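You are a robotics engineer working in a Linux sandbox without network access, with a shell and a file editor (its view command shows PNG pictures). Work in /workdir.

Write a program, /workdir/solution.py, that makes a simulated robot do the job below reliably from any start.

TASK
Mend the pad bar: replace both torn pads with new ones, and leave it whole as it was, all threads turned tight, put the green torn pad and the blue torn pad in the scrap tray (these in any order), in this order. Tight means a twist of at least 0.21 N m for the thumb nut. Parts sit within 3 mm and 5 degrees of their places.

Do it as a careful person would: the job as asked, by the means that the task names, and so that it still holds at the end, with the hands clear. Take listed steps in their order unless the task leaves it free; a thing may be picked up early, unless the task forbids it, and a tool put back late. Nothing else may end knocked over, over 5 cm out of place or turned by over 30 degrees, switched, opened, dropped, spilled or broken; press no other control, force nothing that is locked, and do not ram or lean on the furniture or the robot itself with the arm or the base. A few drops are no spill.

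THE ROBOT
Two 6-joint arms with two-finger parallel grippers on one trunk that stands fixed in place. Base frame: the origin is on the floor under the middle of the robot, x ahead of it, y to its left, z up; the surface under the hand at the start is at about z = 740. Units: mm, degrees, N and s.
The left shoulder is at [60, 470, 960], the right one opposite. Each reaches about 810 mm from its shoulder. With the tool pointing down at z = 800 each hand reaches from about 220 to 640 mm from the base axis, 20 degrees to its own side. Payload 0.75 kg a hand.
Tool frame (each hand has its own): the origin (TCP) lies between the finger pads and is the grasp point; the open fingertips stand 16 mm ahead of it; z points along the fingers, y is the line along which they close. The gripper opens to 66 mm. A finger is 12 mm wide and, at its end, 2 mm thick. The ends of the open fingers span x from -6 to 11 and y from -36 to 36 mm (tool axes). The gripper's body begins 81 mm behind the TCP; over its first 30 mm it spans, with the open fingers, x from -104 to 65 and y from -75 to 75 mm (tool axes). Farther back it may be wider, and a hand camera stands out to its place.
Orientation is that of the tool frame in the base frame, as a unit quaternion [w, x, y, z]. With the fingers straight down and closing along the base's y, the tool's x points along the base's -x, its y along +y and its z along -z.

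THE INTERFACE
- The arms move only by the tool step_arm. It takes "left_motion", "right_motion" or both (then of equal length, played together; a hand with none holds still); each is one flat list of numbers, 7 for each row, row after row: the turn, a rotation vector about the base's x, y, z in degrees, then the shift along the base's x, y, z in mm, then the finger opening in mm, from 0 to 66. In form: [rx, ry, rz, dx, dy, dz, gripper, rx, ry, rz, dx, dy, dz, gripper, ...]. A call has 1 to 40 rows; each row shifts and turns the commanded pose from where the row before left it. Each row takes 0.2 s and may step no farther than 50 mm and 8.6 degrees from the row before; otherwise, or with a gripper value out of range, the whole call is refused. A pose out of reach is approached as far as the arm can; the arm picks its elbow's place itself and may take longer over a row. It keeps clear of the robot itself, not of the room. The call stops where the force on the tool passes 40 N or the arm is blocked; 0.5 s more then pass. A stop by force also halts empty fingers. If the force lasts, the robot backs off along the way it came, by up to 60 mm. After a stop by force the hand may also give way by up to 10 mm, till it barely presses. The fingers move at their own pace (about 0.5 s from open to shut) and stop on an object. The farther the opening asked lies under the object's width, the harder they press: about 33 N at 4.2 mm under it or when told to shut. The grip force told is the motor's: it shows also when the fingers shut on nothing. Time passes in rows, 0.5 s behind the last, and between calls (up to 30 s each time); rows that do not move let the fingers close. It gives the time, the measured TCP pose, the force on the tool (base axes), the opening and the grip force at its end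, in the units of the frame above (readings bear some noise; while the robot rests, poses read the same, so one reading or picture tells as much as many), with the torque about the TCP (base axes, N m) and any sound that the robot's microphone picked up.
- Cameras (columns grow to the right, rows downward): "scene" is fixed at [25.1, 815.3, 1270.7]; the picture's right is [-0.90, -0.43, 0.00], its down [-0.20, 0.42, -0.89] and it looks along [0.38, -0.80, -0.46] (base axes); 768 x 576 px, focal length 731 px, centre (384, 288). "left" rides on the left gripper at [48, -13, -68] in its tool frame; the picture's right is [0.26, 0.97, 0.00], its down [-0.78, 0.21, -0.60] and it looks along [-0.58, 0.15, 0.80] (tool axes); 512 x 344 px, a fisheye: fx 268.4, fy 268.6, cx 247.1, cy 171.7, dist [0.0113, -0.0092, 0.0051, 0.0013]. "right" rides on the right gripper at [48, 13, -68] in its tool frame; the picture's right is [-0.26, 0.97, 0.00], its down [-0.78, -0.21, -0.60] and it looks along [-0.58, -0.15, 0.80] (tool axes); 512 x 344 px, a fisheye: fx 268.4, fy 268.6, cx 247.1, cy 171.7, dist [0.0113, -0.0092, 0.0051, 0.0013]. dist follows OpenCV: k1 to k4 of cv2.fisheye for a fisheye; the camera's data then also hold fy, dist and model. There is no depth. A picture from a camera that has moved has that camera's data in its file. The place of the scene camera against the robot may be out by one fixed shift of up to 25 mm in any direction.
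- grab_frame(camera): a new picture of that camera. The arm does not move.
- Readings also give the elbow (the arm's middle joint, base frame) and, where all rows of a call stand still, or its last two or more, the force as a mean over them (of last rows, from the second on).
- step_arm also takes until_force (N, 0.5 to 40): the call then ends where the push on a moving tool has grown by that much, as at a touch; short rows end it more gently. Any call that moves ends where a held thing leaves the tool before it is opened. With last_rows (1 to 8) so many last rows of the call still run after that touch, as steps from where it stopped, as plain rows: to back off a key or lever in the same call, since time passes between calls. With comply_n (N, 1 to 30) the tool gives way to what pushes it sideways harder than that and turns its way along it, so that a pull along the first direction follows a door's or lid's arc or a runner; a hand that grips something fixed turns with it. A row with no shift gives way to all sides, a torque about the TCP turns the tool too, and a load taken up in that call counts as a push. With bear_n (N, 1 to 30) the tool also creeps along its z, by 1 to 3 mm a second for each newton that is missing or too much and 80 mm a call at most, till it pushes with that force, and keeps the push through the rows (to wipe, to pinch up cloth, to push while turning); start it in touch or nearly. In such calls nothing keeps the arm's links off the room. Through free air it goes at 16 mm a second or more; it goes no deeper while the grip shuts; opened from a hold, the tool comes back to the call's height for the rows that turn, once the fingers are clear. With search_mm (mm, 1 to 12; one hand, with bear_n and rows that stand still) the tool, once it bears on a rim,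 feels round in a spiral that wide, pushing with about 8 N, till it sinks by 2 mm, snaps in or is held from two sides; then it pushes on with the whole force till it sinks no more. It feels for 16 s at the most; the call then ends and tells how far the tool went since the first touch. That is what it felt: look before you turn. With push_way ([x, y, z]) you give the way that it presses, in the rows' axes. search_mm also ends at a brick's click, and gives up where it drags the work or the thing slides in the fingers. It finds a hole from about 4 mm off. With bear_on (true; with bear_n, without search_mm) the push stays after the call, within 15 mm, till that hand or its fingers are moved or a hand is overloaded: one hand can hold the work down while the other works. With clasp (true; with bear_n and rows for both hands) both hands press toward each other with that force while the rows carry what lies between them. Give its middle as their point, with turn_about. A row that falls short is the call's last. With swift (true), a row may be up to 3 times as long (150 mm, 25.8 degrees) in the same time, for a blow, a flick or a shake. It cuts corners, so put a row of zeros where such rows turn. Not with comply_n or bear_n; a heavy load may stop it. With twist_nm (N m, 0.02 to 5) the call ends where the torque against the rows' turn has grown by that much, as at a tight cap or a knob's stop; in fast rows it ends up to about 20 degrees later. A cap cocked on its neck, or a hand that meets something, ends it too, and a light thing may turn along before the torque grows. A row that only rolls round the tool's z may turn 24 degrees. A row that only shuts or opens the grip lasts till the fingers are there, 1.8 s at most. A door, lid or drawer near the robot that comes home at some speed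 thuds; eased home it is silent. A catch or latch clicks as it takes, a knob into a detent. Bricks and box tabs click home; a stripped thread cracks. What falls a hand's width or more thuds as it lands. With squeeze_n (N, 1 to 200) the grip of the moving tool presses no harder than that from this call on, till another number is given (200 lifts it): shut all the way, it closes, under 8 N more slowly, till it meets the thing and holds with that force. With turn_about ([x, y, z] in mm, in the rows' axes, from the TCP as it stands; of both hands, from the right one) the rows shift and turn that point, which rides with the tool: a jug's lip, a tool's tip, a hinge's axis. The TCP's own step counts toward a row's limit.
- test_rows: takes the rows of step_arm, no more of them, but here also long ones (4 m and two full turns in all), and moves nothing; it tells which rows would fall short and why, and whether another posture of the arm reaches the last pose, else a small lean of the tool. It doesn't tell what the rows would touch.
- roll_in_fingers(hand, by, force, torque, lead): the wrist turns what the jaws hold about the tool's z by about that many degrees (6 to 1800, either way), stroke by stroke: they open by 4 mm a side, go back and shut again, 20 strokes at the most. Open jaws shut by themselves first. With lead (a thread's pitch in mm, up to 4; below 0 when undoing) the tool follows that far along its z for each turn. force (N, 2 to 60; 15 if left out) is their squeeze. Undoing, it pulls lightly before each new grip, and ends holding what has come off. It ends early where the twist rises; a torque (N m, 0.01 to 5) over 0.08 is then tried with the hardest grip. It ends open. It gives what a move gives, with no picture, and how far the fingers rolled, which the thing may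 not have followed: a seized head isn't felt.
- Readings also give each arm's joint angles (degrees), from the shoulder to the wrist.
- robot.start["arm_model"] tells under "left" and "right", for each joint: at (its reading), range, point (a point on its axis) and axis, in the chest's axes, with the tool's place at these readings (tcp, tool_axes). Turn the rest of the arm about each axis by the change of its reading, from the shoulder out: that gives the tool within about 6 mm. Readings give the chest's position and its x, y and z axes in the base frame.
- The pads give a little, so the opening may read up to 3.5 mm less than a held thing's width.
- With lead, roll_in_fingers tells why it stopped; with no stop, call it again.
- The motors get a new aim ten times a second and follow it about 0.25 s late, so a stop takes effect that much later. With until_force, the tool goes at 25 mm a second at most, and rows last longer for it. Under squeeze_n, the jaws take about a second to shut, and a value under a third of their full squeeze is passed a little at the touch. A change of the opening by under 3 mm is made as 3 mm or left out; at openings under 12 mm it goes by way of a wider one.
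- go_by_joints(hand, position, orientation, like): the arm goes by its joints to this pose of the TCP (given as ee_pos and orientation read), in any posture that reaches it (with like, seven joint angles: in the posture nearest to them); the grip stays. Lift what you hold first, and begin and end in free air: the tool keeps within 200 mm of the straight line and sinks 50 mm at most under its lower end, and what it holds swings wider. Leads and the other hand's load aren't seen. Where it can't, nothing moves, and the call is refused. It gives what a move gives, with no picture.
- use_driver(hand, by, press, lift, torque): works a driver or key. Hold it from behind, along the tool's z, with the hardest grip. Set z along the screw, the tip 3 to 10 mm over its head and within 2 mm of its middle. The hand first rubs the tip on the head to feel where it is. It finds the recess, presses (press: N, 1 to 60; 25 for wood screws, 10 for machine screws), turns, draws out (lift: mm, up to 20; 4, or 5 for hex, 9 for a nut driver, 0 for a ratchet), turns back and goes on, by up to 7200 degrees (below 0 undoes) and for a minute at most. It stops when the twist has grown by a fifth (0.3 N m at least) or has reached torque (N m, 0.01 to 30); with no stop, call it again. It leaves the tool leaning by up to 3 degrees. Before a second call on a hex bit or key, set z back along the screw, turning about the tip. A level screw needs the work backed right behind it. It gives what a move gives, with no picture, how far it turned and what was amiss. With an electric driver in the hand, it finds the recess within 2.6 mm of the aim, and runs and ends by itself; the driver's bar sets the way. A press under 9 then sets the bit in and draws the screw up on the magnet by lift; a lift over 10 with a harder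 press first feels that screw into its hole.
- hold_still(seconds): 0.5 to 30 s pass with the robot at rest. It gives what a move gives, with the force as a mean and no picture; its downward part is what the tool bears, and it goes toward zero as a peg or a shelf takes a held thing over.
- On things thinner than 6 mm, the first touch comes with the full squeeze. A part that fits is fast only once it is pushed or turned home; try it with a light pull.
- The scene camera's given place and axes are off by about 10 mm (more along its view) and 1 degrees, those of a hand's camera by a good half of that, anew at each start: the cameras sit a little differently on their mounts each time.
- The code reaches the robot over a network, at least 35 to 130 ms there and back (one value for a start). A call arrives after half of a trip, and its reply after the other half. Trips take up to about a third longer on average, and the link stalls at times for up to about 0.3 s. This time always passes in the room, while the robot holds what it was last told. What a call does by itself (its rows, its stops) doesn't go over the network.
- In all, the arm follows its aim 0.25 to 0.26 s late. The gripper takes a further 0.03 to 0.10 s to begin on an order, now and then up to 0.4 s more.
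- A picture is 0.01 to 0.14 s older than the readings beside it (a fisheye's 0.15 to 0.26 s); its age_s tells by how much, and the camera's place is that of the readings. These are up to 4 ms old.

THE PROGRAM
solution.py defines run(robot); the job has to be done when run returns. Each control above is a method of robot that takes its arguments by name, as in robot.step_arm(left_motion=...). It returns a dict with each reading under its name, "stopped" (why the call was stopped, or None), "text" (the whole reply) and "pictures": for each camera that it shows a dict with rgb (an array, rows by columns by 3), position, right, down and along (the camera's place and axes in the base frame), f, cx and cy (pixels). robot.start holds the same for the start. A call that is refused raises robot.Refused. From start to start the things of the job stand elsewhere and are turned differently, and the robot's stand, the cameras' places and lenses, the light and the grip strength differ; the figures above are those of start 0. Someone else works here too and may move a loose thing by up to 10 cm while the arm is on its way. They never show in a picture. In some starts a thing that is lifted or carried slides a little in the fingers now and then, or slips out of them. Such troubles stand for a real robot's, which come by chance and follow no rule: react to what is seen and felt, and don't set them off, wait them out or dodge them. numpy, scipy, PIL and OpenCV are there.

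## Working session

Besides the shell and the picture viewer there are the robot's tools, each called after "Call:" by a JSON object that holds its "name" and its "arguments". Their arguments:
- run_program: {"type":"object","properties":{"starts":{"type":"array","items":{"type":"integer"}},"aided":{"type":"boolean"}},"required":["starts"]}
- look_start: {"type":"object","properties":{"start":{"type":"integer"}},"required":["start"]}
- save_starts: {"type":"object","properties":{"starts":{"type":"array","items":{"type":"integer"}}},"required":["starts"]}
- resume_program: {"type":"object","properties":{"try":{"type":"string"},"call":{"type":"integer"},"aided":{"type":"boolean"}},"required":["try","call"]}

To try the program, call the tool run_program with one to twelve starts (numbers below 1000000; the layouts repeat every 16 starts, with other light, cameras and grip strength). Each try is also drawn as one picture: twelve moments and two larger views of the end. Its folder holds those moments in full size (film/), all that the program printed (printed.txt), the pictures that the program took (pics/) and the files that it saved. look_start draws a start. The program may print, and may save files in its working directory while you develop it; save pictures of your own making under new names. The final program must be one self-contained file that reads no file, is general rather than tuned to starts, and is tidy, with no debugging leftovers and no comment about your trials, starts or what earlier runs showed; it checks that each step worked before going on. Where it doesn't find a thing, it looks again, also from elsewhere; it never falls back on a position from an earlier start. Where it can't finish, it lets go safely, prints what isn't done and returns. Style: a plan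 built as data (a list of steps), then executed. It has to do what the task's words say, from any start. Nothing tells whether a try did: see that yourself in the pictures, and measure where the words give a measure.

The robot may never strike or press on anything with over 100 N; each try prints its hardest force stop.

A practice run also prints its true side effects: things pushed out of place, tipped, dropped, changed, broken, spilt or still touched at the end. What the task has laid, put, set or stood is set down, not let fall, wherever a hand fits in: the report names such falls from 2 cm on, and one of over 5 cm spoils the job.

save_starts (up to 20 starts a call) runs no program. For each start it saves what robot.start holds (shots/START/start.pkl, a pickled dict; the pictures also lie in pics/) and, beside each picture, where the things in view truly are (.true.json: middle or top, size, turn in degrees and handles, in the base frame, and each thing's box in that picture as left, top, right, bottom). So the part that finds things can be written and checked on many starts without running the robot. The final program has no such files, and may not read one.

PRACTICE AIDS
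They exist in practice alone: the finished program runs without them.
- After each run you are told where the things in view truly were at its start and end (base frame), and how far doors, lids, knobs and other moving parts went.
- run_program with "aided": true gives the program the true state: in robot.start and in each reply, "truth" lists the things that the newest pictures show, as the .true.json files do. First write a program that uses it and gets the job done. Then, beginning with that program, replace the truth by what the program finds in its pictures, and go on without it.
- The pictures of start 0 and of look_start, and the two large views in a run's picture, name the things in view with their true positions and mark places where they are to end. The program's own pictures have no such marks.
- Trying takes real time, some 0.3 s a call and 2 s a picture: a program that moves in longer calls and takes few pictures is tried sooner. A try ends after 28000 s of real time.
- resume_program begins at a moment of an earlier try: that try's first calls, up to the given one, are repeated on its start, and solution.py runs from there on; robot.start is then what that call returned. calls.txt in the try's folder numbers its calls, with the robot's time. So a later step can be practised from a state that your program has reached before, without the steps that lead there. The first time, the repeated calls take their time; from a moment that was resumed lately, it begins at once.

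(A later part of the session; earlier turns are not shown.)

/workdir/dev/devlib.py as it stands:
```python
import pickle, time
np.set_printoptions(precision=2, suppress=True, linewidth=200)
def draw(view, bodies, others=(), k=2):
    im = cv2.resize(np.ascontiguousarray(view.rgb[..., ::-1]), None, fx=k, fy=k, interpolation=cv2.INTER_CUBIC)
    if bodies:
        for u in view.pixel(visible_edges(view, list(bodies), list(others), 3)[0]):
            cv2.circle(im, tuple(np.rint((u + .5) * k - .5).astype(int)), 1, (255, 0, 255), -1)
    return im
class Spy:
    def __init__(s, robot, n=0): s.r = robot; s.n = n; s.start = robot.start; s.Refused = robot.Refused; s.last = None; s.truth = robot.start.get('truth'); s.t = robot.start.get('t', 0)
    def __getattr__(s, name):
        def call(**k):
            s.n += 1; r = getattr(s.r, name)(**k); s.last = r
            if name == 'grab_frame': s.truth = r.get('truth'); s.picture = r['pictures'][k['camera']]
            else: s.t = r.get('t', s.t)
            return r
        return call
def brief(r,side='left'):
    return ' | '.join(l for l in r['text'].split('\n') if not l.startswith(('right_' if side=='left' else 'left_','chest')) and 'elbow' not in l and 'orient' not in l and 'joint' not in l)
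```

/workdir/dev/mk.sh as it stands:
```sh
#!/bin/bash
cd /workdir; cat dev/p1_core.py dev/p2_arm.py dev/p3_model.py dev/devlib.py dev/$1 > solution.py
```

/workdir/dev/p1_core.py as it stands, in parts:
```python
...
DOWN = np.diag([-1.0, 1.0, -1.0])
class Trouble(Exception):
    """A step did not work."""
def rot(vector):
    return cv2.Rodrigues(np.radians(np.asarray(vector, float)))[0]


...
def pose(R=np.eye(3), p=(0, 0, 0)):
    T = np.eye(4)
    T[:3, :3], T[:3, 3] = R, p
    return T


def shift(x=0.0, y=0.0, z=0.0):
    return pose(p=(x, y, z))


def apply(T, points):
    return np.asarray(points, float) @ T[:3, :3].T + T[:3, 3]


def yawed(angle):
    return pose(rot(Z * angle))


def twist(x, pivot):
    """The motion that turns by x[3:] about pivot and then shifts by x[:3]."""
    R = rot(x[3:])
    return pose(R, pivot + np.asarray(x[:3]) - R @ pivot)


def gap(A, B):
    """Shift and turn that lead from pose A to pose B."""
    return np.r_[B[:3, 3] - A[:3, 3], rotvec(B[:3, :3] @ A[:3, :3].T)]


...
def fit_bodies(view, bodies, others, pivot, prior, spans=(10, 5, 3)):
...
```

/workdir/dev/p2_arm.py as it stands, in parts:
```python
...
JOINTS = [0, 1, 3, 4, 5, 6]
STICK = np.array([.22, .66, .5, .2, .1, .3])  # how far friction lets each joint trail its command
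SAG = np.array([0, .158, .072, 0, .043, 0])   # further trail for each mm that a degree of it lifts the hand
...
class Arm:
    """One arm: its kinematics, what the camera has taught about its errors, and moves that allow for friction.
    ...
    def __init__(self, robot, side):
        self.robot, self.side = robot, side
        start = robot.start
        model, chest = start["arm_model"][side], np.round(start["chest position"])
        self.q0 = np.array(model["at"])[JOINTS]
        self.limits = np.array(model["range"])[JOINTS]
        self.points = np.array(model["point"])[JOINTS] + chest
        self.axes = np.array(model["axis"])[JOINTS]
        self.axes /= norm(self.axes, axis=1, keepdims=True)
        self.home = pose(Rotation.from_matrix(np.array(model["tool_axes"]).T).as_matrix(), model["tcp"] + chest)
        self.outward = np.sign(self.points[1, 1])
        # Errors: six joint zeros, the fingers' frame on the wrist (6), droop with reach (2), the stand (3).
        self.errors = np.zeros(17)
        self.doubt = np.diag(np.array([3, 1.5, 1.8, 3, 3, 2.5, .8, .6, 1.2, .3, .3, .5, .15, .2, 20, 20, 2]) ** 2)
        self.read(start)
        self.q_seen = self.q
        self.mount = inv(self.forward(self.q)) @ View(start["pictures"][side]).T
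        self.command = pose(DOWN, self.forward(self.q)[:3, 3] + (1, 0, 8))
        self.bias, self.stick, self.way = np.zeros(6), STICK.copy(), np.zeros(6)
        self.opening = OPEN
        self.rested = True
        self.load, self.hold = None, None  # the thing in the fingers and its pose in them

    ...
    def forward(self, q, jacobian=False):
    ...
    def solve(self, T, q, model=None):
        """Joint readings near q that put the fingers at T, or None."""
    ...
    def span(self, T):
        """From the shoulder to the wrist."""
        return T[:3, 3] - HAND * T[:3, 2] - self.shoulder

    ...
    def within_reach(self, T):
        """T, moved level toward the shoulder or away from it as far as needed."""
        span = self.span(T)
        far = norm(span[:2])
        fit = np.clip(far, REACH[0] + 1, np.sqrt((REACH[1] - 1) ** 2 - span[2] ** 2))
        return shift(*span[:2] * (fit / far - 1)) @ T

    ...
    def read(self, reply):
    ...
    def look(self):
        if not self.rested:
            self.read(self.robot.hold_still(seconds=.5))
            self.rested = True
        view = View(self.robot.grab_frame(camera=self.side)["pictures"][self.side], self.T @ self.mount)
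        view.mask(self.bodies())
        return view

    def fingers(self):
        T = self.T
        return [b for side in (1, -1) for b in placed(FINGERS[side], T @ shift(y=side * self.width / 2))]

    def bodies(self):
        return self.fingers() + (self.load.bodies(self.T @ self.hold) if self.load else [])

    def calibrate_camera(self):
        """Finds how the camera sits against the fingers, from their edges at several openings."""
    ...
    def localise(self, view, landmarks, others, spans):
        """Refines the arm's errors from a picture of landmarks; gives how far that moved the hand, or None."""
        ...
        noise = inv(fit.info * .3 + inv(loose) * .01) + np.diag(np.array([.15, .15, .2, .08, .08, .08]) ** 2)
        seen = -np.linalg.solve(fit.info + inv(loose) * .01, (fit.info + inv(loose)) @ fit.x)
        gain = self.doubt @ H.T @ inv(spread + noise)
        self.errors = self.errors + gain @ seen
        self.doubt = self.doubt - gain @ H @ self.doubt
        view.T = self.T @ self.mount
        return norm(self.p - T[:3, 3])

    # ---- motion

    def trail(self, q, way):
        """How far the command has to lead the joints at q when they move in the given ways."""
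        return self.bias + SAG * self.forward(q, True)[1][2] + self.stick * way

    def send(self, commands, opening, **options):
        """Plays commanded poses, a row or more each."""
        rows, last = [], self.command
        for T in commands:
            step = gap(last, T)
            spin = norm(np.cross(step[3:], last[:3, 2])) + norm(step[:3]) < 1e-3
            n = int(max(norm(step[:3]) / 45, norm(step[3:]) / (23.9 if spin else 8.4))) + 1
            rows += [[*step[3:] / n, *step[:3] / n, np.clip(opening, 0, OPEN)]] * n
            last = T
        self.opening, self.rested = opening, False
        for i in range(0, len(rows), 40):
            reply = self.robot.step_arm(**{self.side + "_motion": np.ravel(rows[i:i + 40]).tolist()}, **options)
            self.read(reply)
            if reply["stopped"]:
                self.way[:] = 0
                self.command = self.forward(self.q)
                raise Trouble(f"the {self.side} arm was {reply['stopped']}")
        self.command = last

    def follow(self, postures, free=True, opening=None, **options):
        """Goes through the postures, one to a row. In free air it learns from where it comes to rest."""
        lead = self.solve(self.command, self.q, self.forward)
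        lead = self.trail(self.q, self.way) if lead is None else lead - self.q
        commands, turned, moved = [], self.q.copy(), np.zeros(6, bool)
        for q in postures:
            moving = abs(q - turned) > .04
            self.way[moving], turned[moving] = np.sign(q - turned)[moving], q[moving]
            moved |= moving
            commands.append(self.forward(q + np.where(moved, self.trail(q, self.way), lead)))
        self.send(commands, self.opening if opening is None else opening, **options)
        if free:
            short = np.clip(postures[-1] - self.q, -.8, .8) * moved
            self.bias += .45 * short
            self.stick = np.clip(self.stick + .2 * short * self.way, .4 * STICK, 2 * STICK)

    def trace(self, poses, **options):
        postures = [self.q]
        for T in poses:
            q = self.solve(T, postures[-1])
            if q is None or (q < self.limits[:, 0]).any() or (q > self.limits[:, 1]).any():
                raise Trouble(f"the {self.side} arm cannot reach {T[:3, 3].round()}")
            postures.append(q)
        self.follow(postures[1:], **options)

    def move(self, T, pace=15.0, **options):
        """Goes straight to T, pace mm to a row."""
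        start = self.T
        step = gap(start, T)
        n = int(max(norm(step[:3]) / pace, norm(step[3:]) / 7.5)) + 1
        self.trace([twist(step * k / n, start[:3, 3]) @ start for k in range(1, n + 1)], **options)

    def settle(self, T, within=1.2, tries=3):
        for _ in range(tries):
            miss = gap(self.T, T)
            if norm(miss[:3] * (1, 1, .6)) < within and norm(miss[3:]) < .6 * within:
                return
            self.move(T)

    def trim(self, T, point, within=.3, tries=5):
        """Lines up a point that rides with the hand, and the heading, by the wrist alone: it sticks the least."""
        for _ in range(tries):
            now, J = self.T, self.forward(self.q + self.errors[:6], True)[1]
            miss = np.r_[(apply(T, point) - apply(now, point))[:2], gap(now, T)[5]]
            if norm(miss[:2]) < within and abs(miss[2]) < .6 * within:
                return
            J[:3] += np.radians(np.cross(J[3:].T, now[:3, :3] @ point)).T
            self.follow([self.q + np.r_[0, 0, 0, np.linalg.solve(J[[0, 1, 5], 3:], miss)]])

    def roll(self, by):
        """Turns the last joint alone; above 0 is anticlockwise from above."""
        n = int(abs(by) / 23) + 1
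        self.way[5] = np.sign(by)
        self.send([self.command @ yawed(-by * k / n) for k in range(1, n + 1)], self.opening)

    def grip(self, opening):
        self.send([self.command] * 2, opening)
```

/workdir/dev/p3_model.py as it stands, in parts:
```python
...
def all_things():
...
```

Call:
{"name": "run_program", "arguments": {"starts": [12], "aided": true}}

```text
start 12: the program ran to its end; ended at 146 s after 138 calls; force stops 1, the hardest at 60 N; side effects: none; picture: runs/013_start12/film.png
truly, at the start (base frame, mm): silicone pad middle [255.0, 72.0, 763.0], turned -86.0 degrees; silicone pad middle [385.0, 232.0, 783.0], turned -90.0 degrees; silicone pad middle [385.0, 168.0, 783.0], turned -90.0 degrees; silicone pad middle [354.0, -103.0, 763.0], turned -65.0 degrees; clamp plate middle [385.0, 200.0, 776.0], turned -90.0 degrees; steel spacer middle [385.0, 342.0, 792.0], turned -90.0 degrees; steel spacer middle [385.0, 58.0, 792.0], turned -90.0 degrees; thumb nut middle [385.0, 342.0, 813.0], turned -90.0 degrees; thumb nut middle [385.0, 58.0, 813.0], turned -90.0 degrees; torn pad middle [385.0, 296.0, 783.0], turned -90.0 degrees; torn pad middle [385.0, 104.0, 783.0], turned -90.0 degrees; scrap tray top [460.0, -125.0, 744.0], turned -90.0 degrees; pad bar leaflet middle [654.0, 307.0, 873.0], turned -74.0 degrees; scrap tray middle [460.0, -125.0, 755.0], turned -90.0 degrees
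truly, at the end (base frame, mm): silicone pad middle [255.0, 72.0, 763.0], turned -86.0 degrees; silicone pad middle [385.0, 232.0, 783.0], turned -90.0 degrees; silicone pad middle [385.0, 168.0, 783.0], turned -90.0 degrees; silicone pad middle [354.0, -103.0, 763.0], turned -65.0 degrees; clamp plate middle [385.0, 200.0, 776.0], turned -90.0 degrees; steel spacer middle [385.0, 342.0, 792.0], turned -90.0 degrees; steel spacer middle [385.0, 58.0, 792.0], turned -90.0 degrees; thumb nut middle [385.0, 342.0, 813.0], turned -90.0 degrees; thumb nut middle [385.0, 58.0, 813.0], turned -90.0 degrees; torn pad middle [385.0, 296.0, 783.0], turned -90.0 degrees; torn pad middle [385.0, 104.0, 783.0], turned -90.0 degrees; scrap tray top [460.0, -125.0, 744.0], turned -90.0 degrees; pad bar leaflet middle [654.0, 307.0, 873.0], turned -74.0 degrees; scrap tray middle [460.0, -125.0, 755.0], turned -90.0 degrees
11 0.08 0.03] down [ 2.07 -0.87] -3.4
   [-3.38  1.72 -2.2 ] 2 [-0.29  0.22 -0.21] 1 [ 0.05 -0.18 -0.4 ] [-0.1   0.18  0.01] down [-0.07 -0.16] -2.2
   [-1.18  1.96 -6.79] 2 [ 0.2  -0.63  0.11] 3 [-0.2  -0.01 -0.51] [-0.18  0.09 -0.05] down [ 0.38 -0.18] -3.9
(515, 40, 880) span 600 [ 44.31  57.4   29.4   -4.3  108.8  -16.3 ]
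   [-1.18  2.35 -4.9 ] 3 [ 2.33 -1.86  6.69] 5 [ 0.47 -0.29  8.48] [-0.12 -0.27  0.28] down [ 1.09 -2.2 ] -2.7
   [-0.66 -0.12 -6.29] 3 [-0.25  0.29 -0.7 ] 2 [ 0.    0.24 -0.11] [-0.24  0.09 -0.13] down [0.22 0.42] -0.5
   [1.59 0.95 0.3 ] 3 [-1.13  0.76 -3.6 ] 5 [-0.22 -0.51 -3.49] [ 0.08 -0.04  0.04] down [ 1.01 -1.25] -1.9
(300, 500, 860) span 262 [ -7.33  -8.74 137.89  -0.26  50.52 -67.1 ]
   [0.23 0.29 2.17] 2 [0.   0.58 1.3 ] 5 [-0.25  0.06  2.19] [-0.08 -0.14  0.09] down [-2.12 -0.15] 0.7
   [ 0.01  1.15 -0.49] 0 [ 0.01  1.15 -0.49] 5 [ 0.08 -0.69  1.38] [-0.43 -0.15 -0.25] down [ 1.52 -0.48] -0.7
   [ 0.81 -0.16  2.07] 1 [-0.1  -0.85  0.71] 5 [ 1.34  0.67 -1.81] [ 0.12 -0.44  0.27] down [1.88 0.98] -0.3
[ 0.09  0.29 -0.52  0.17  0.34 -0.01] [0.17 0.37 0.55 0.25 0.1  0.29]
the left arm was stopped in row 11 (left hand): the force on the tool passed its limit at 60 N (the readings are from after the stop); the commanded pose is now the measured one
t: 134.3 | left_ee_pos: [300.1, 520.2, 755.5] | left_force: [-2.8, -0.5, 2.8] | left_moment: [0.02, -0.05, 0.06] | left_width: 10.1 | left_finger_force: 0.1 | stops so far: 1, the hardest at 60 N | stopped in row 11 (left hand): the force on the tool passed its limit at 60 N (the readings are from after the stop); the commanded pose is now the measured one
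[300.1  520.22 755.5 ]
[300.1  520.22 755.59] [-1.6 -0.7  5.1]
[ 3.72 -1.59  3.97  0.06 -0.45  0.08] [ 1.7 -0.7 -5.6] expected [ 6.29  0.76  4.85  0.18 -1.23  0.2 ]
[ 5.2   3.98  2.8   0.24 -0.64  0.41]
the left arm was stopped in row 18 (left hand): the force on the tool changed by as much as was asked; the commanded pose now lies on the row's line, as far along as the tool got
t: 143.5 | left_ee_pos: [300.0, 517.1, 755.6] | left_force: [-0.6, -0.8, -0.1] | left_moment: [0.05, -0.18, 0.01] | left_width: 10.5 | left_finger_force: 0.1 | stops so far: 1, the hardest at 60 N | stopped in row 18 (left hand): the force on the tool changed by as much as was asked; the commanded pose now lies on the row's line, as far along as the tool got
[300.   517.07 755.61]
[299.99 516.98 755.71] [-0.3 -1.6 -1.1]
[ 2.11 -1.1   0.2   0.04  0.   -0.04]
```

```bash
cd /workdir; head -14 runs/013_start12/printed.txt; cat dev/exp3.py | head -50
```

```text
(300, 300, 900) span 326 [ 35.9   -4.52 124.77  -0.1   59.99 -24.  ]
   [1.08 1.92 1.07] 1 [0.66 0.55 0.23] 5 [-0.08 -0.33 -0.19] [ 0.73  0.41 -0.07] down [ 1.51 -1.18] -0.8
   [ 2.39 -0.89  0.69] 2 [ 0.29 -0.41  0.49] 3 [ 0.02 -0.22 -0.59] [-0.36 -0.16 -0.05] down [-0.96  0.97] 0.1
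   [-0.67  1.12 -0.7 ] 1 [0.62 0.52 0.72] 1 [-0.13 -0.17  0.01] [ 0.38  0.18 -0.15] down [-1.69 -0.78] 0.6
(400, 100, 900) span 522 [ 47.47  31.93  70.72  -0.21  77.22 -12.2 ]
   [ 0.11 -1.41 -1.4 ] 3 [0.51 0.28 1.19] 5 [-0.66  0.97  0.99] [-0.09  0.56  0.06] down [-1.3   1.36] 1.0
   [ 1.3  -0.92 -0.6 ] 3 [-0.41  0.27  0.2 ] 5 [-0.02 -0.57 -0.89] [-0.12 -0.28  0.05] down [-2.05 -0.02] 1.4
   [ 0.15  0.1  -1.4 ] 0 [ 0.15  0.1  -1.4 ] 0 [ 0.08  0.13 -1.4 ] [0.09 0.21 0.05] down [-0.11 -0.07] 0.9
(440, 20, 860) span 597 [ 50.17  60.05  26.07  -0.11  93.99 -10.2 ]
   [ 0.25 -1.14  4.41] 1 [-0.24  0.06  1.4 ] 0 [-0.27  0.1   1.4 ] [0.11 0.08 0.03] down [ 2.07 -0.87] -3.4
   [-3.38  1.72 -2.2 ] 2 [-0.29  0.22 -0.21] 1 [ 0.05 -0.18 -0.4 ] [-0.1   0.18  0.01] down [-0.07 -0.16] -2.2
   [-1.18  1.96 -6.79] 2 [ 0.2  -0.63  0.11] 3 [-0.2  -0.01 -0.51] [-0.18  0.09 -0.05] down [ 0.38 -0.18] -3.9
(515, 40, 880) span 600 [ 44.31  57.4   29.4   -4.3  108.8  -16.3 ]
   [-1.18  2.35 -4.9 ] 3 [ 2.33 -1.86  6.69] 5 [ 0.47 -0.29  8.48] [-0.12 -0.27  0.28] down [ 1.09 -2.2 ] -2.7
def run(robot):
    L,R=Arm(robot,'left'),Arm(robot,'right')
    R.move(pose(DOWN,(280,-430,1000)))
    a=L; rng=np.random.default_rng(0); out=[]
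    for P in ((400,300,900),(400,60,900)):
        a.move(pose(DOWN,P)); q0=a.q.copy(); c0=q0+a.trail(q0,np.zeros(6)); J=a.forward(q0,True)[1]
        def play(qs,still=1): a.send([(a.forward(q),66) for q in list(qs)+[qs[-1]]*still])
        if P[1]==300:
            play([c0-2*STICK,c0])
            for k in range(24):
                c=c0+STICK*(.15*k if k<14 else .15*(26-k)-.5*(k-13)*.3); play([c],0); e1=a.q-q0
                if k%4==3: a.read(robot.hold_still(seconds=2)); print('step',c-c0,e1,'later',a.q-q0-e1)
                else: print('step',c-c0,e1)
        schemes={'d8':lambda c:[c+STICK*s*(-1)**i for i,s in enumerate(np.linspace(2.4,.6,8))]+[c],
                 'd12':lambda c:[c+STICK*s*(-1)**i for i,s in enumerate(np.linspace(2.4,.6,14))]+[c],
                 'slow':lambda c:[c+STICK*s*(-1)**(i//2) for i,s in enumerate(np.repeat(np.linspace(1.7,.6,8),2))]+[c],
                 'ramp':lambda c:[c-STICK-.5,c-STICK-.5,c+STICK-.45]+[c+STICK-.4*(1-k/5) for k in range(6)]}
        for name,f in schemes.items():
            E=[]
            for k in range(8):
                d=rng.uniform(-.5,.5,6); play(f(c0+d)); E.append(J@(a.q-q0-d))
            print(P,name,'mean',np.mean(E,0),'std',np.std(E,0))
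```

```bash
cd /workdir; cat runs/006_start12/printed.txt | cut -c1-170; tail -8 runs/006_start9/printed.txt
```

```text
step [0. 0. 0. 0. 0. 0.] [-0.15 -0.19 -0.11 -0.12 -0.17  0.  ]
step [0.03 0.1  0.08 0.03 0.02 0.05] [-0.16 -0.2  -0.03 -0.13 -0.27  0.  ]
step [0.07 0.2  0.15 0.06 0.03 0.09] [-0.16 -0.22  0.22 -0.13 -0.53 -0.  ]
step [0.1  0.3  0.22 0.09 0.05 0.14] [-0.13 -0.26  0.31 -0.21 -0.17  0.1 ] later [ 0.01  0.04 -0.01  0.    0.02 -0.  ]
step [0.13 0.4  0.3  0.12 0.06 0.18] [-0.12 -0.21  0.31 -0.21 -0.14  0.1 ]
step [0.16 0.49 0.38 0.15 0.08 0.23] [-0.09 -0.21  0.37 -0.2  -0.37  0.1 ]
step [0.2  0.59 0.45 0.18 0.09 0.27] [-0.08 -0.19  0.41 -0.29 -0.35  0.2 ]
step [0.23 0.69 0.53 0.21 0.1  0.32] [-0.08 -0.14  0.56  0.11 -0.34  0.2 ] later [-0.   -0.01  0.25 -0.15 -0.13  0.  ]
step [0.26 0.79 0.6  0.24 0.12 0.36] [-0.05 -0.11  1.01 -0.12 -0.59  0.3 ]
step [0.3  0.89 0.67 0.27 0.13 0.41] [ 0.06 -0.13  1.12 -0.12 -0.57  0.4 ]
step [0.33 0.99 0.75 0.3  0.15 0.45] [ 0.04  0.13  1.21 -0.13 -0.07  0.4 ]
step [0.36 1.09 0.83 0.33 0.16 0.5 ] [ 0.05  0.14  1.2  -0.12 -0.07  0.4 ] later [ 0.02  0.06 -0.01  0.01  0.01 -0.  ]
step [0.4  1.19 0.9  0.36 0.18 0.54] [ 0.07  0.2   1.2  -0.11 -0.25  0.4 ]
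step [0.43 1.29 0.97 0.39 0.2  0.59] [ 0.06  0.34  1.2   0.18 -0.37  0.4 ]
step [0.36 1.09 0.83 0.33 0.16 0.5 ] [ 0.12  0.3   1.22  0.11 -0.14  0.4 ]
step [0.3  0.89 0.67 0.27 0.13 0.41] [ 0.13  0.3   1.24  0.11 -0.13  0.4 ] later [-0.04  0.   -0.03  0.08 -0.02  0.  ]
step [0.23 0.69 0.53 0.21 0.1  0.32] [ 0.11  0.29  1.2   0.1  -0.15  0.4 ]
step [0.16 0.49 0.38 0.15 0.08 0.23] [ 0.12  0.33  1.18 -0.19 -0.39  0.4 ]
step [0.1  0.3  0.22 0.09 0.05 0.14] [ 0.12  0.34  1.15 -0.19 -0.3   0.4 ]
step [0.03 0.1  0.08 0.03 0.02 0.05] [ 0.07  0.32  1.13 -0.12 -0.44  0.4 ] later [ 0.04 -0.04 -0.08 -0.08 -0.01 -0.  ]
step [-0.03 -0.1  -0.08 -0.03 -0.02 -0.05] [ 0.07  0.14  0.8  -0.12 -0.37  0.4 ]
step [-0.1  -0.3  -0.22 -0.09 -0.05 -0.14] [-0.24  0.08  0.68 -0.12 -0.35  0.3 ]
step [-0.16 -0.49 -0.38 -0.15 -0.08 -0.23] [-0.29 -0.1   0.59 -0.14 -0.36 -0.2 ]
step [-0.23 -0.69 -0.53 -0.21 -0.1  -0.32] [-0.51 -0.37  0.52 -0.1  -0.45 -0.4 ] later [-0.03 -0.08 -0.06 -0.01 -0.05  0.  ]
(400, 300, 900) d8 mean [ 0.03  2.62 -0.96  0.18 -0.24  0.15] std [0.62 1.06 0.78 0.06 0.13 0.09]
(400, 300, 900) d12 mean [ 0.16  2.14  0.08  0.08 -0.37  0.14] std [0.94 0.49 1.38 0.15 0.22 0.08]
(400, 300, 900) slow mean [-1.29  2.5  -0.22  0.17 -0.23  0.06] std [0.93 1.07 1.19 0.07 0.14 0.08]
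(400, 300, 900) ramp mean [-1.88  2.61 -1.48  0.11 -0.02  0.4 ] std [0.71 0.47 0.51 0.1  0.19 0.17]
(400, 60, 900) d8 mean [-0.1   3.39 -2.21  0.56  0.53  0.17] std [1.07 0.76 2.25 0.15 0.11 0.11]
(400, 60, 900) d12 mean [ 0.61  3.09 -1.97  0.48  0.42  0.21] std [0.8  0.61 1.32 0.2  0.22 0.11]
(400, 60, 900) slow mean [ 1.35  2.72 -2.57  0.44  0.4   0.15] std [1.01 0.97 1.97 0.13 0.11 0.1 ]
(400, 60, 900) ramp mean [-0.41  4.07 -3.31  0.59  0.69  0.09] std [1.16 0.48 1.33 0.25 0.14 0.08]
(400, 300, 900) d8 mean [-0.57  0.    0.08  0.08  0.28 -0.05] std [0.76 0.87 0.58 0.14 0.17 0.13]
(400, 300, 900) d12 mean [-0.39 -0.29  0.14 -0.02  0.14 -0.08] std [0.49 0.71 0.37 0.08 0.11 0.16]
(400, 300, 900) slow mean [ 0.42 -0.82 -0.   -0.    0.19 -0.09] std [0.7  0.33 0.42 0.09 0.15 0.14]
(400, 300, 900) ramp mean [-0.81  0.35 -1.19  0.03  0.59  0.31] std [0.45 0.37 0.48 0.13 0.08 0.15]
(400, 60, 900) d8 mean [ 0.11 -0.95 -1.54 -0.16 -0.07 -0.1 ] std [1.74 0.87 1.6  0.3  0.16 0.18]
(400, 60, 900) d12 mean [ 0.34 -0.27 -1.3  -0.1  -0.03 -0.01] std [0.55 0.74 0.97 0.17 0.15 0.1 ]
(400, 60, 900) slow mean [ 0.91 -0.28 -1.44 -0.07 -0.07  0.02] std [0.67 0.84 0.8  0.11 0.14 0.09]
(400, 60, 900) ramp mean [ 0.79  1.14 -3.12  0.02  0.14  0.15] std [0.85 0.63 1.07 0.26 0.19 0.11]
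```

```bash
cd /workdir; cat > dev/exp8.py <<'EOF'
def run(robot):
    robot=Spy(robot); rng=np.random.default_rng(0)
    L,R=Arm(robot,'left'),Arm(robot,'right')
    R.move(pose(DOWN,(280,-430,1000)),30); a=L
    T=pose(rot(Z*-60)@DOWN,(400,150,860)); a.move(T,30); q0=a.q.copy(); p0=a.p
    def show(tag):
        r=robot.last; print(tag,a.q-q0,np.array(r['left_joint angles'])[JOINTS]-q0,a.p-p0)
    for i in range(6): a.read(robot.hold_still(seconds=.5)); show('hold')
    for i in range(8): a.send([a.command],66); show('zero')
    for i in range(3): a.read(robot.hold_still(seconds=.5)); show('hold')
    log=[]
    C=a.command
    for i in range(8):
        a.send([shift(z=10)@C,shift(z=10)@C]+[shift(z=10-2*k)@C for k in range(1,6)],66); show('updown')
    for i in range(8):
        a.send([shift(z=20)@C,shift(z=20)@C,shift(z=10)@C,C,C,C],66); show('fast')
EOF
dev/mk.sh exp8.py
```

```text
(no output)
```

Call:
{"name": "run_program", "arguments": {"starts": [12], "aided": true}}

```text
start 12: the program ran to its end; ended at 53 s after 35 calls; force stops 0; side effects: none; picture: runs/014_start12/film.png
truly, at the start (base frame, mm): silicone pad middle [255.0, 72.0, 763.0], turned -86.0 degrees; silicone pad middle [385.0, 232.0, 783.0], turned -90.0 degrees; silicone pad middle [385.0, 168.0, 783.0], turned -90.0 degrees; silicone pad middle [354.0, -103.0, 763.0], turned -65.0 degrees; clamp plate middle [385.0, 200.0, 776.0], turned -90.0 degrees; steel spacer middle [385.0, 342.0, 792.0], turned -90.0 degrees; steel spacer middle [385.0, 58.0, 792.0], turned -90.0 degrees; thumb nut middle [385.0, 342.0, 813.0], turned -90.0 degrees; thumb nut middle [385.0, 58.0, 813.0], turned -90.0 degrees; torn pad middle [385.0, 296.0, 783.0], turned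 -90.0 degrees; torn pad middle [385.0, 104.0, 783.0], turned -90.0 degrees; scrap tray top [460.0, -125.0, 744.0], turned -90.0 degrees; pad bar leaflet middle [654.0, 307.0, 873.0], turned -74.0 degrees; scrap tray middle [460.0, -125.0, 755.0], turned -90.0 degrees
truly, at the end (base frame, mm): silicone pad middle [255.0, 72.0, 763.0], turned -86.0 degrees; silicone pad middle [385.0, 232.0, 783.0], turned -90.0 degrees; silicone pad middle [385.0, 168.0, 783.0], turned -90.0 degrees; silicone pad middle [354.0, -103.0, 763.0], turned -65.0 degrees; clamp plate middle [385.0, 200.0, 776.0], turned -90.0 degrees; steel spacer middle [385.0, 342.0, 792.0], turned -90.0 degrees; steel spacer middle [385.0, 58.0, 792.0], turned -90.0 degrees; thumb nut middle [385.0, 342.0, 813.0], turned -90.0 degrees; thumb nut middle [385.0, 58.0, 813.0], turned -90.0 degrees; torn pad middle [385.0, 296.0, 783.0], turned -90.0 degrees; torn pad middle [385.0, 104.0, 783.0], turned -90.0 degrees; scrap tray top [460.0, -125.0, 744.0], turned -90.0 degrees; scrap tray middle [460.0, -125.0, 755.0], turned -90.0 degrees; pad bar leaflet middle [654.0, 307.0, 873.0], turned -74.0 degrees
] [ 0.08  0.15 -0.17 -0.01 -0.16 -0.1 ] [ 1.1  -1.22 -0.02]
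zero [ 0.03  0.13 -0.23 -0.03 -0.19 -0.1 ] [ 0.08  0.15 -0.17 -0.01 -0.16 -0.1 ] [ 1.19 -1.31 -0.01]
zero [ 0.03  0.15 -0.26 -0.03 -0.15 -0.1 ] [ 0.08  0.15 -0.27 -0.01 -0.16 -0.1 ] [ 1.21 -1.33 -0.02]
zero [ 0.03  0.16 -0.28 -0.03 -0.17 -0.1 ] [ 0.08  0.15 -0.27 -0.01 -0.16 -0.1 ] [ 1.3  -1.42 -0.01]
zero [ 0.03  0.17 -0.29 -0.03 -0.18 -0.1 ] [ 0.08  0.15 -0.27 -0.01 -0.16 -0.1 ] [ 1.3  -1.52 -0.01]
zero [ 0.03  0.17 -0.29 -0.03 -0.18 -0.1 ] [ 0.08  0.15 -0.27 -0.01 -0.16 -0.1 ] [ 1.3  -1.52 -0.01]
hold [ 0.04  0.19 -0.3  -0.02 -0.2  -0.1 ] [ 0.08  0.15 -0.27 -0.01 -0.16 -0.1 ] [ 1.39 -1.61 -0.1 ]
hold [ 0.04  0.19 -0.3  -0.02 -0.2  -0.1 ] [ 0.08  0.15 -0.27 -0.01 -0.16 -0.1 ] [ 1.39 -1.61 -0.1 ]
hold [ 0.03  0.18 -0.31 -0.03 -0.2  -0.3 ] [ 0.08  0.15 -0.27 -0.01 -0.16 -0.3 ] [ 1.49 -1.61 -0.  ]
updown [ 0.06  0.28 -0.6  -0.02 -0.39 -0.5 ] [ 0.08  0.25 -0.57 -0.01 -0.36 -0.5 ] [ 2.9  -3.31  0.59]
updown [ 0.06  0.29 -0.6  -0.02 -0.4  -0.5 ] [ 0.08  0.25 -0.57 -0.01 -0.36 -0.5 ] [ 2.89 -3.31  0.5 ]
updown [ 0.09  0.36 -0.58 -0.01 -0.47 -0.5 ] [ 0.08  0.35 -0.57 -0.01 -0.46 -0.5 ] [ 2.71 -3.51 -0.21]
updown [ 0.04  0.39 -0.89 -0.02 -0.29 -0.5 ] [ 0.08  0.35 -0.87 -0.01 -0.26 -0.5 ] [ 3.79 -4.01  1.  ]
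updown [ 0.05  0.4  -0.9  -0.02 -0.4  -0.5 ] [ 0.08  0.35 -0.87 -0.01 -0.36 -0.5 ] [ 4.09 -4.31  1.  ]
updown [ 0.06  0.39 -0.69 -0.02 -0.39 -0.5 ] [ 0.08  0.35 -0.67 -0.01 -0.36 -0.5 ] [ 3.1  -3.51  0.1 ]
updown [ 0.06  0.38 -0.66 -0.02 -0.27 -0.5 ] [ 0.08  0.35 -0.67 -0.01 -0.26 -0.5 ] [ 2.71 -3.12 -0.01]
updown [ 0.03  0.38 -0.62  0.07 -0.7  -0.5 ] [ 0.08  0.35 -0.57  0.09 -0.66 -0.5 ] [ 3.59 -4.01 -0.2 ]
fast [ 0.01  0.14 -0.9   0.06 -0.27 -0.5 ] [ 0.08  0.15 -0.87  0.09 -0.26 -0.5 ] [ 4.1  -4.22  3.08]
fast [ 0.03  0.21 -0.78  0.07 -0.59 -0.5 ] [ 0.08  0.15 -0.77  0.09 -0.56 -0.5 ] [ 4.19 -4.61  2.  ]
fast [-0.    0.24 -0.65  0.06 -0.71 -0.6 ] [ 0.08  0.25 -0.57  0.09 -0.66 -0.6 ] [ 4.08 -4.11  1.09]
fast [ 0.01  0.2  -0.96  0.1  -0.33 -0.6 ] [-0.02  0.25 -0.97  0.09 -0.36 -0.6 ] [ 4.33 -4.62  2.87]
fast [ 0.01  0.33 -1.    0.06 -0.47 -0.6 ] [ 0.08  0.35 -0.97  0.09 -0.46 -0.6 ] [ 4.8  -4.92  2.08]
fast [ 0.01  0.31 -1.04  0.06 -0.39 -0.6 ] [ 0.08  0.35 -0.97  0.09 -0.36 -0.6 ] [ 4.79 -4.92  2.38]
fast [-0.01  0.31 -0.67  0.1  -0.54 -0.7 ] [-0.02  0.35 -0.67  0.09 -0.56 -0.7 ] [ 3.62 -3.72  0.57]
fast [ 0.01 -0.03 -0.19  0.1  -0.88 -0.7 ] [-0.02 -0.05 -0.17  0.09 -0.86 -0.7 ] [ 2.81 -3.21  1.19]
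```

```bash
cd /workdir; head -12 runs/014_start12/printed.txt
```

```text
hold [ 0.    0.03 -0.01  0.   -0.08 -0.  ] [-0.02  0.05  0.03 -0.01 -0.06 -0.  ] [ 0.21 -0.21 -0.22]
hold [ 0.    0.07 -0.08  0.   -0.07 -0.1 ] [-0.02  0.05 -0.07 -0.01 -0.06 -0.1 ] [ 0.41 -0.41 -0.21]
hold [-0.01  0.03 -0.09 -0.   -0.06 -0.1 ] [-0.02  0.05 -0.07 -0.01 -0.06 -0.1 ] [ 0.51 -0.42  0.18]
hold [ 0.    0.04 -0.11  0.   -0.08 -0.1 ] [-0.02  0.05 -0.07 -0.01 -0.06 -0.1 ] [ 0.61 -0.61  0.19]
hold [ 0.    0.07 -0.16  0.   -0.06 -0.1 ] [-0.02  0.05 -0.17 -0.01 -0.06 -0.1 ] [ 0.72 -0.71  0.19]
hold [ 0.    0.04 -0.14  0.   -0.13 -0.1 ] [-0.02  0.05 -0.17 -0.01 -0.16 -0.1 ] [ 0.83 -0.82  0.28]
zero [ 0.    0.07 -0.17  0.   -0.12 -0.1 ] [-0.02  0.15 -0.17 -0.01 -0.16 -0.1 ] [ 0.93 -0.93  0.26]
zero [ 0.    0.07 -0.17  0.   -0.12 -0.1 ] [-0.02  0.15 -0.17 -0.01 -0.16 -0.1 ] [ 0.93 -0.93  0.26]
zero [ 0.03  0.12 -0.21 -0.03 -0.18 -0.1 ] [ 0.08  0.15 -0.17 -0.01 -0.16 -0.1 ] [ 1.1  -1.22 -0.02]
zero [ 0.03  0.13 -0.23 -0.03 -0.19 -0.1 ] [ 0.08  0.15 -0.17 -0.01 -0.16 -0.1 ] [ 1.19 -1.31 -0.01]
zero [ 0.03  0.15 -0.26 -0.03 -0.15 -0.1 ] [ 0.08  0.15 -0.27 -0.01 -0.16 -0.1 ] [ 1.21 -1.33 -0.02]
zero [ 0.03  0.16 -0.28 -0.03 -0.17 -0.1 ] [ 0.08  0.15 -0.27 -0.01 -0.16 -0.1 ] [ 1.3  -1.42 -0.01]
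```

```bash
cd /workdir; cat >> dev/devlib.py <<'EOF'
def true_bar(robot):
    bar=np.array([t for t in robot.start['truth'] if t['name']=='clamp plate'][0]['centre']); B=shift(bar[0],bar[1],740)
    things=all_things()
    return B,[b for t in things.values() if t.seat is not None and not t.name.startswith('new') for b in t.bodies(B@t.seat)]
EOF
cat > dev/exp9.py <<'EOF'
def run(robot):
    robot=Spy(robot); rng=np.random.default_rng(0)
    L,R=Arm(robot,'left'),Arm(robot,'right')
    R.move(pose(DOWN,(280,-430,1000)),30); a=L
    B,M=true_bar(robot)
    a.move(pose(rot(Y*15)@DOWN,(270,430,900)),30); print(a.calibrate_camera())
    for p,yaw,sp in (((-50,0,220),0,(30,30,20,10,5,3)),((-40,90,140),-30,(15,10,5,3)),((0,0,130),-90,(10,5,3)),((0,-40,120),-60,(10,5,3))):
        T=pose(rot(Z*yaw)@DOWN,apply(B,p)); a.move(T,30); print(a.localise(a.look(),M,a.fingers(),sp))
    q0=a.q.copy(); T0=a.T; log=[]
    C=a.forward(q0+a.trail(q0,0))
    for i in range(16):
        a.send([shift(*rng.normal(0,.3 if i<8 else 3,3))@C,C],66)
        v=a.look(); f=fit_bodies(v,M,a.fingers(),a.p,[2,2,2,.6,.6,.6]); log.append((robot.picture,a.T,a.mount,a.width))
        print(a.q-q0,'read',gap(T0,a.T),'miss',f.x,'%.2f'%f.share)
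    pickle.dump(log,open('log.pkl','wb'))
EOF
dev/mk.sh exp9.py
```

```text
(no output)
```

Call:
{"name": "run_program", "arguments": {"starts": [12], "aided": true}}

```text
start 12: the program ran to its end; ended at 64 s after 71 calls; force stops 0; side effects: none; picture: runs/015_start12/film.png
truly, at the start (base frame, mm): silicone pad middle [255.0, 72.0, 763.0], turned -86.0 degrees; silicone pad middle [385.0, 232.0, 783.0], turned -90.0 degrees; silicone pad middle [385.0, 168.0, 783.0], turned -90.0 degrees; silicone pad middle [354.0, -103.0, 763.0], turned -65.0 degrees; clamp plate middle [385.0, 200.0, 776.0], turned -90.0 degrees; steel spacer middle [385.0, 342.0, 792.0], turned -90.0 degrees; steel spacer middle [385.0, 58.0, 792.0], turned -90.0 degrees; thumb nut middle [385.0, 342.0, 813.0], turned -90.0 degrees; thumb nut middle [385.0, 58.0, 813.0], turned -90.0 degrees; torn pad middle [385.0, 296.0, 783.0], turned -90.0 degrees; torn pad middle [385.0, 104.0, 783.0], turned -90.0 degrees; scrap tray top [460.0, -125.0, 744.0], turned -90.0 degrees; pad bar leaflet middle [654.0, 307.0, 873.0], turned -74.0 degrees; scrap tray middle [460.0, -125.0, 755.0], turned -90.0 degrees
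truly, at the end (base frame, mm): silicone pad middle [255.0, 72.0, 763.0], turned -86.0 degrees; silicone pad middle [385.0, 232.0, 783.0], turned -90.0 degrees; silicone pad middle [385.0, 168.0, 783.0], turned -90.0 degrees; silicone pad middle [354.0, -103.0, 763.0], turned -65.0 degrees; clamp plate middle [385.0, 200.0, 776.0], turned -90.0 degrees; steel spacer middle [385.0, 342.0, 792.0], turned -90.0 degrees; steel spacer middle [385.0, 58.0, 792.0], turned -90.0 degrees; thumb nut middle [385.0, 342.0, 813.0], turned -90.0 degrees; thumb nut middle [385.0, 58.0, 813.0], turned -90.0 degrees; torn pad middle [385.0, 296.0, 783.0], turned -90.0 degrees; torn pad middle [385.0, 104.0, 783.0], turned -90.0 degrees; scrap tray top [460.0, -125.0, 744.0], turned -90.0 degrees; pad bar leaflet middle [654.0, 307.0, 873.0], turned -74.0 degrees; scrap tray middle [460.0, -125.0, 755.0], turned -90.0 degrees
True
5.990352312929035
1.0487392966947648
1.8428049987451103
0.3474922638934029
[-0.    0.01 -0.06 -0.    0.13 -0.  ] read [-0.08  0.11  0.19  0.06  0.06  0.  ] miss [ 0.01  0.05 -0.01 -0.04 -0.08 -0.08] 0.69
[-0.02  0.   -0.07 -0.01  0.12 -0.  ] read [0.12 0.11 0.3  0.04 0.03 0.01] miss [-0.04  0.16  0.14  0.01 -0.12 -0.05] 0.68
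[-0.02  0.01 -0.08 -0.01  0.11 -0.  ] read [0.21 0.11 0.3  0.03 0.02 0.02] miss [ 0.05  0.06  0.06 -0.01 -0.11 -0.06] 0.67
[-0.02  0.   -0.06 -0.01  0.12 -0.  ] read [0.12 0.2  0.29 0.05 0.04 0.02] miss [-0.   -0.36 -0.06  0.1  -0.09 -0.04] 0.68
[-0.04 -0.03 -0.03 -0.01  0.09  0.  ] read [0.2  0.31 0.4  0.03 0.01 0.03] miss [ 0.04 -0.11  0.04  0.03 -0.14 -0.05] 0.68
[-0.04 -0.03 -0.03 -0.01  0.09  0.  ] read [0.2  0.31 0.4  0.03 0.01 0.03] miss [ 0.04  0.04  0.11  0.02 -0.12 -0.06] 0.69
[-0.05 -0.02 -0.06 -0.02  0.14 -0.  ] read [0.23 0.4  0.39 0.06 0.03 0.04] miss [-0.03  0.09 -0.05  0.04 -0.12 -0.05] 0.67
[-0.06 -0.04 -0.07 -0.02  0.14 -0.1 ] read [ 0.33  0.4   0.59  0.04  0.01 -0.05] miss [-0.04  0.3   0.08  0.01 -0.13 -0.16] 0.69
[-0.09 -0.06 -0.05  0.    0.06 -0.1 ] read [ 0.63  0.4   0.69 -0.03 -0.03 -0.01] miss [-0.06  0.37  0.2   0.07 -0.13 -0.09] 0.68
[-0.1  -0.07 -0.01  0.    0.12 -0.1 ] read [ 0.33  0.73  0.58  0.03  0.03 -0.  ] miss [ 0.09  0.38  0.21  0.07 -0.06 -0.09] 0.69
[-0.13 -0.09  0.05  0.09  0.07 -0.1 ] read [ 0.23  0.82  0.45 -0.03  0.08  0.07] miss [-0.05  0.46  0.19  0.01 -0.09 -0.02] 0.67
[-0.12 -0.04 -0.01  0.09  0.11 -0.1 ] read [ 0.3   0.65  0.36 -0.02  0.09  0.07] miss [ 0.13  0.02 -0.03  0.   -0.05 -0.03] 0.71
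[-0.12 -0.05  0.    0.09  0.22 -0.1 ] read [-0.07  0.96  0.35  0.06  0.19  0.06] miss [-0.16  0.33  0.08  0.01 -0.14 -0.04] 0.67
[-0.1  -0.08 -0.42  0.1   0.12 -0.1 ] read [ 1.98 -1.1   2.59 -0.32 -0.22  0.05] miss [-0.05 -0.1  -0.05 -0.   -0.06 -0.05] 0.67
[-0.22 -0.06 -0.42  0.09  0.21 -0.2 ] read [ 2.39 -0.16  2.39 -0.24 -0.14  0.07] miss [ 0.   -0.2  -0.03  0.04 -0.04 -0.  ] 0.66
[-0.24 -0.06 -0.12  0.08  0.21 -0.2 ] read [ 1.21  1.17  1.06 -0.04  0.07  0.08] miss [-0.1  -0.21 -0.23  0.01 -0.08 -0.01] 0.65
```

```bash
cd /workdir; python3 - <<'EOF'
s=open('dev/p2_arm.py').read()
s=s.replace('''        self.bias, self.stick, self.way = np.zeros(6), STICK.copy(), np.zeros(6)
''','''        self.lag = np.c_[np.zeros(6), SAG, STICK]
        self.lag_doubt = np.array([np.diag([.25, .3 * sag + .001, .3 * stick]) ** 2 for sag, stick in zip(SAG, STICK)])
''')
s=s.replace('''            self.read(self.robot.hold_still(seconds=.5))
            self.rested = True
''','''            self.rest()
''')
i=s.index('    # ---- motion')
s=s[:i]+'''    # ---- motion

    def causes(self, q, way):
        """What each joint's lag behind its command goes with: a constant, its lever and the way it moves."""
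        return np.c_[np.ones(6), self.forward(q, True)[1][2], way]

    def aim(self, q, way=np.zeros(6)):
        return self.forward(q + (self.lag * self.causes(q, way)).sum(1))

    def send(self, commands, opening=None, **options):
        """Plays commanded poses, a row or more each."""
        self.opening, self.rested = self.opening if opening is None else opening, False
        rows, last = [], self.command
        for T in commands:
            step = gap(last, T)
            spin = norm(np.cross(step[3:], last[:3, 2])) + norm(step[:3]) < 1e-3
            n = int(max(norm(step[:3]) / 45, norm(step[3:]) / (23.9 if spin else 8.4))) + 1
            rows += [[*step[3:] / n, *step[:3] / n, self.opening]] * n
            last = T
        for i in range(0, len(rows), 40):
            reply = self.robot.step_arm(**{self.side + "_motion": np.ravel(rows[i:i + 40]).tolist()}, **options)
            self.read(reply)
            if reply["stopped"]:
                self.command = self.forward(self.q)
                raise Trouble(f"the {self.side} arm was {reply['stopped']}")
        self.command = last

    def rest(self):
        """Sets the command where no joint is urged either way, so that the arm neither creeps nor presses."""
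        self.send([self.aim(self.q)])
        self.rested = True

    def grip(self, opening):
        self.send([self.aim(self.q)] + [self.aim(self.q)] * 2, opening)

    def follow(self, postures, free=True, **options):
        """Goes through the postures, one to a row. In free air it learns from where it comes to rest."""
        commands, last, way, run = [], self.q.copy(), np.zeros(6), np.zeros(6)
        for q in postures:
            step = (q - last) * (abs(q - last) > .06)
            run = run * (step * way >= 0) + abs(step)
            way, last = np.where(step == 0, way, np.sign(step)), last + step
            commands.append(self.aim(q, way))
        self.send(commands, **options)
        if free:
            causes, short = self.causes(q, way), np.clip(q - self.q, -1, 1)
            for j in np.flatnonzero(run > .3):
                self.lag_doubt[j, 0, 0] += .06 ** 2
                spread = self.lag_doubt[j] @ causes[j]
                gain = spread / (causes[j] @ spread + .11 ** 2)
                self.lag[j] += gain * short[j]
                self.lag_doubt[j] -= np.outer(gain, spread)

    def postures(self, poses):
        path = [self.q]
        for T in poses:
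            q = self.solve(T, path[-1])
            if q is None or (q < self.limits[:, 0]).any() or (q > self.limits[:, 1]).any():
                raise Trouble(f"the {self.side} arm cannot reach {T[:3, 3].round()}")
            path.append(q)
        return path[1:]

    def line(self, T, pace):
        start = self.T
        step = gap(start, T)
        n = int(max(norm(step[:3]) / pace, norm(step[3:]) / 7.5)) + 1
        return self.postures([twist(step * k / n, start[:3, 3]) @ start for k in range(1, n + 1)])

    def move(self, T, pace=15.0, **options):
        """Goes straight to T, pace mm to a row."""
        self.follow(self.line(T, pace), **options)

    def approach(self, T, within=1.0, tries=3, pace=8.0):
        """Comes down on T with a run-up for every joint, which is the only way they stop where they should."""
        for _ in range(tries):
            path = self.line(shift(z=6) @ T, pace)
            goal = self.solve(T, path[-1])
            run = goal - path[-1]
            run = np.where(run < -.01, -1, 1) * np.maximum(abs(run), .4)
            self.follow(path[:-1] + [goal - run * k for k in (1, 1, .75, .5, .25, 0)])
            miss = gap(self.T, T)
            if norm(miss[:3] * (1, 1, .5)) < within and norm(miss[3:]) < .7 * within:
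                return

    def roll(self, by):
        """Turns the last joint alone; above 0 is anticlockwise from above."""
        n = int(abs(by) / 23) + 1
        self.send([self.command @ yawed(-by * k / n) for k in range(1, n + 1)])


'''
open('dev/p2_arm.py','w').write(s)
EOF
cat > dev/exp7.py <<'EOF'
def run(robot):
    robot=Spy(robot); rng=np.random.default_rng(0)
    L,R=Arm(robot,'left'),Arm(robot,'right')
    R.move(pose(DOWN,(280,-430,1000)),30); a=L
    for p,lean in (((300,300,900),0),((400,100,900),0),((440,20,860),0),((515,40,880),16),((300,500,860),0)):
        T=pose(rot(Z*-60)@rot(Y*lean)@DOWN,p); T=shift(z=-20)@a.within_reach(shift(z=20)@T); a.move(shift(z=15)@T,30); print(p,'span %.0f'%norm(a.span(T)),gap(a.T,shift(z=15)@T)[:3])
        for k in range(3):
            G=shift(*rng.normal(0,1,2),-3*k)@T; E=[]
            for i in range(3): a.approach(G,tries=1); E.append(gap(a.T,G)[:3])
            a.rest(); H=shift(z=-5)@G; a.move(H,1.5,free=False)
            print('  ',*E,'down',gap(a.T,H)[:3])
    print(a.lag.T)
EOF
dev/mk.sh exp7.py
```

```text
(no output)
```

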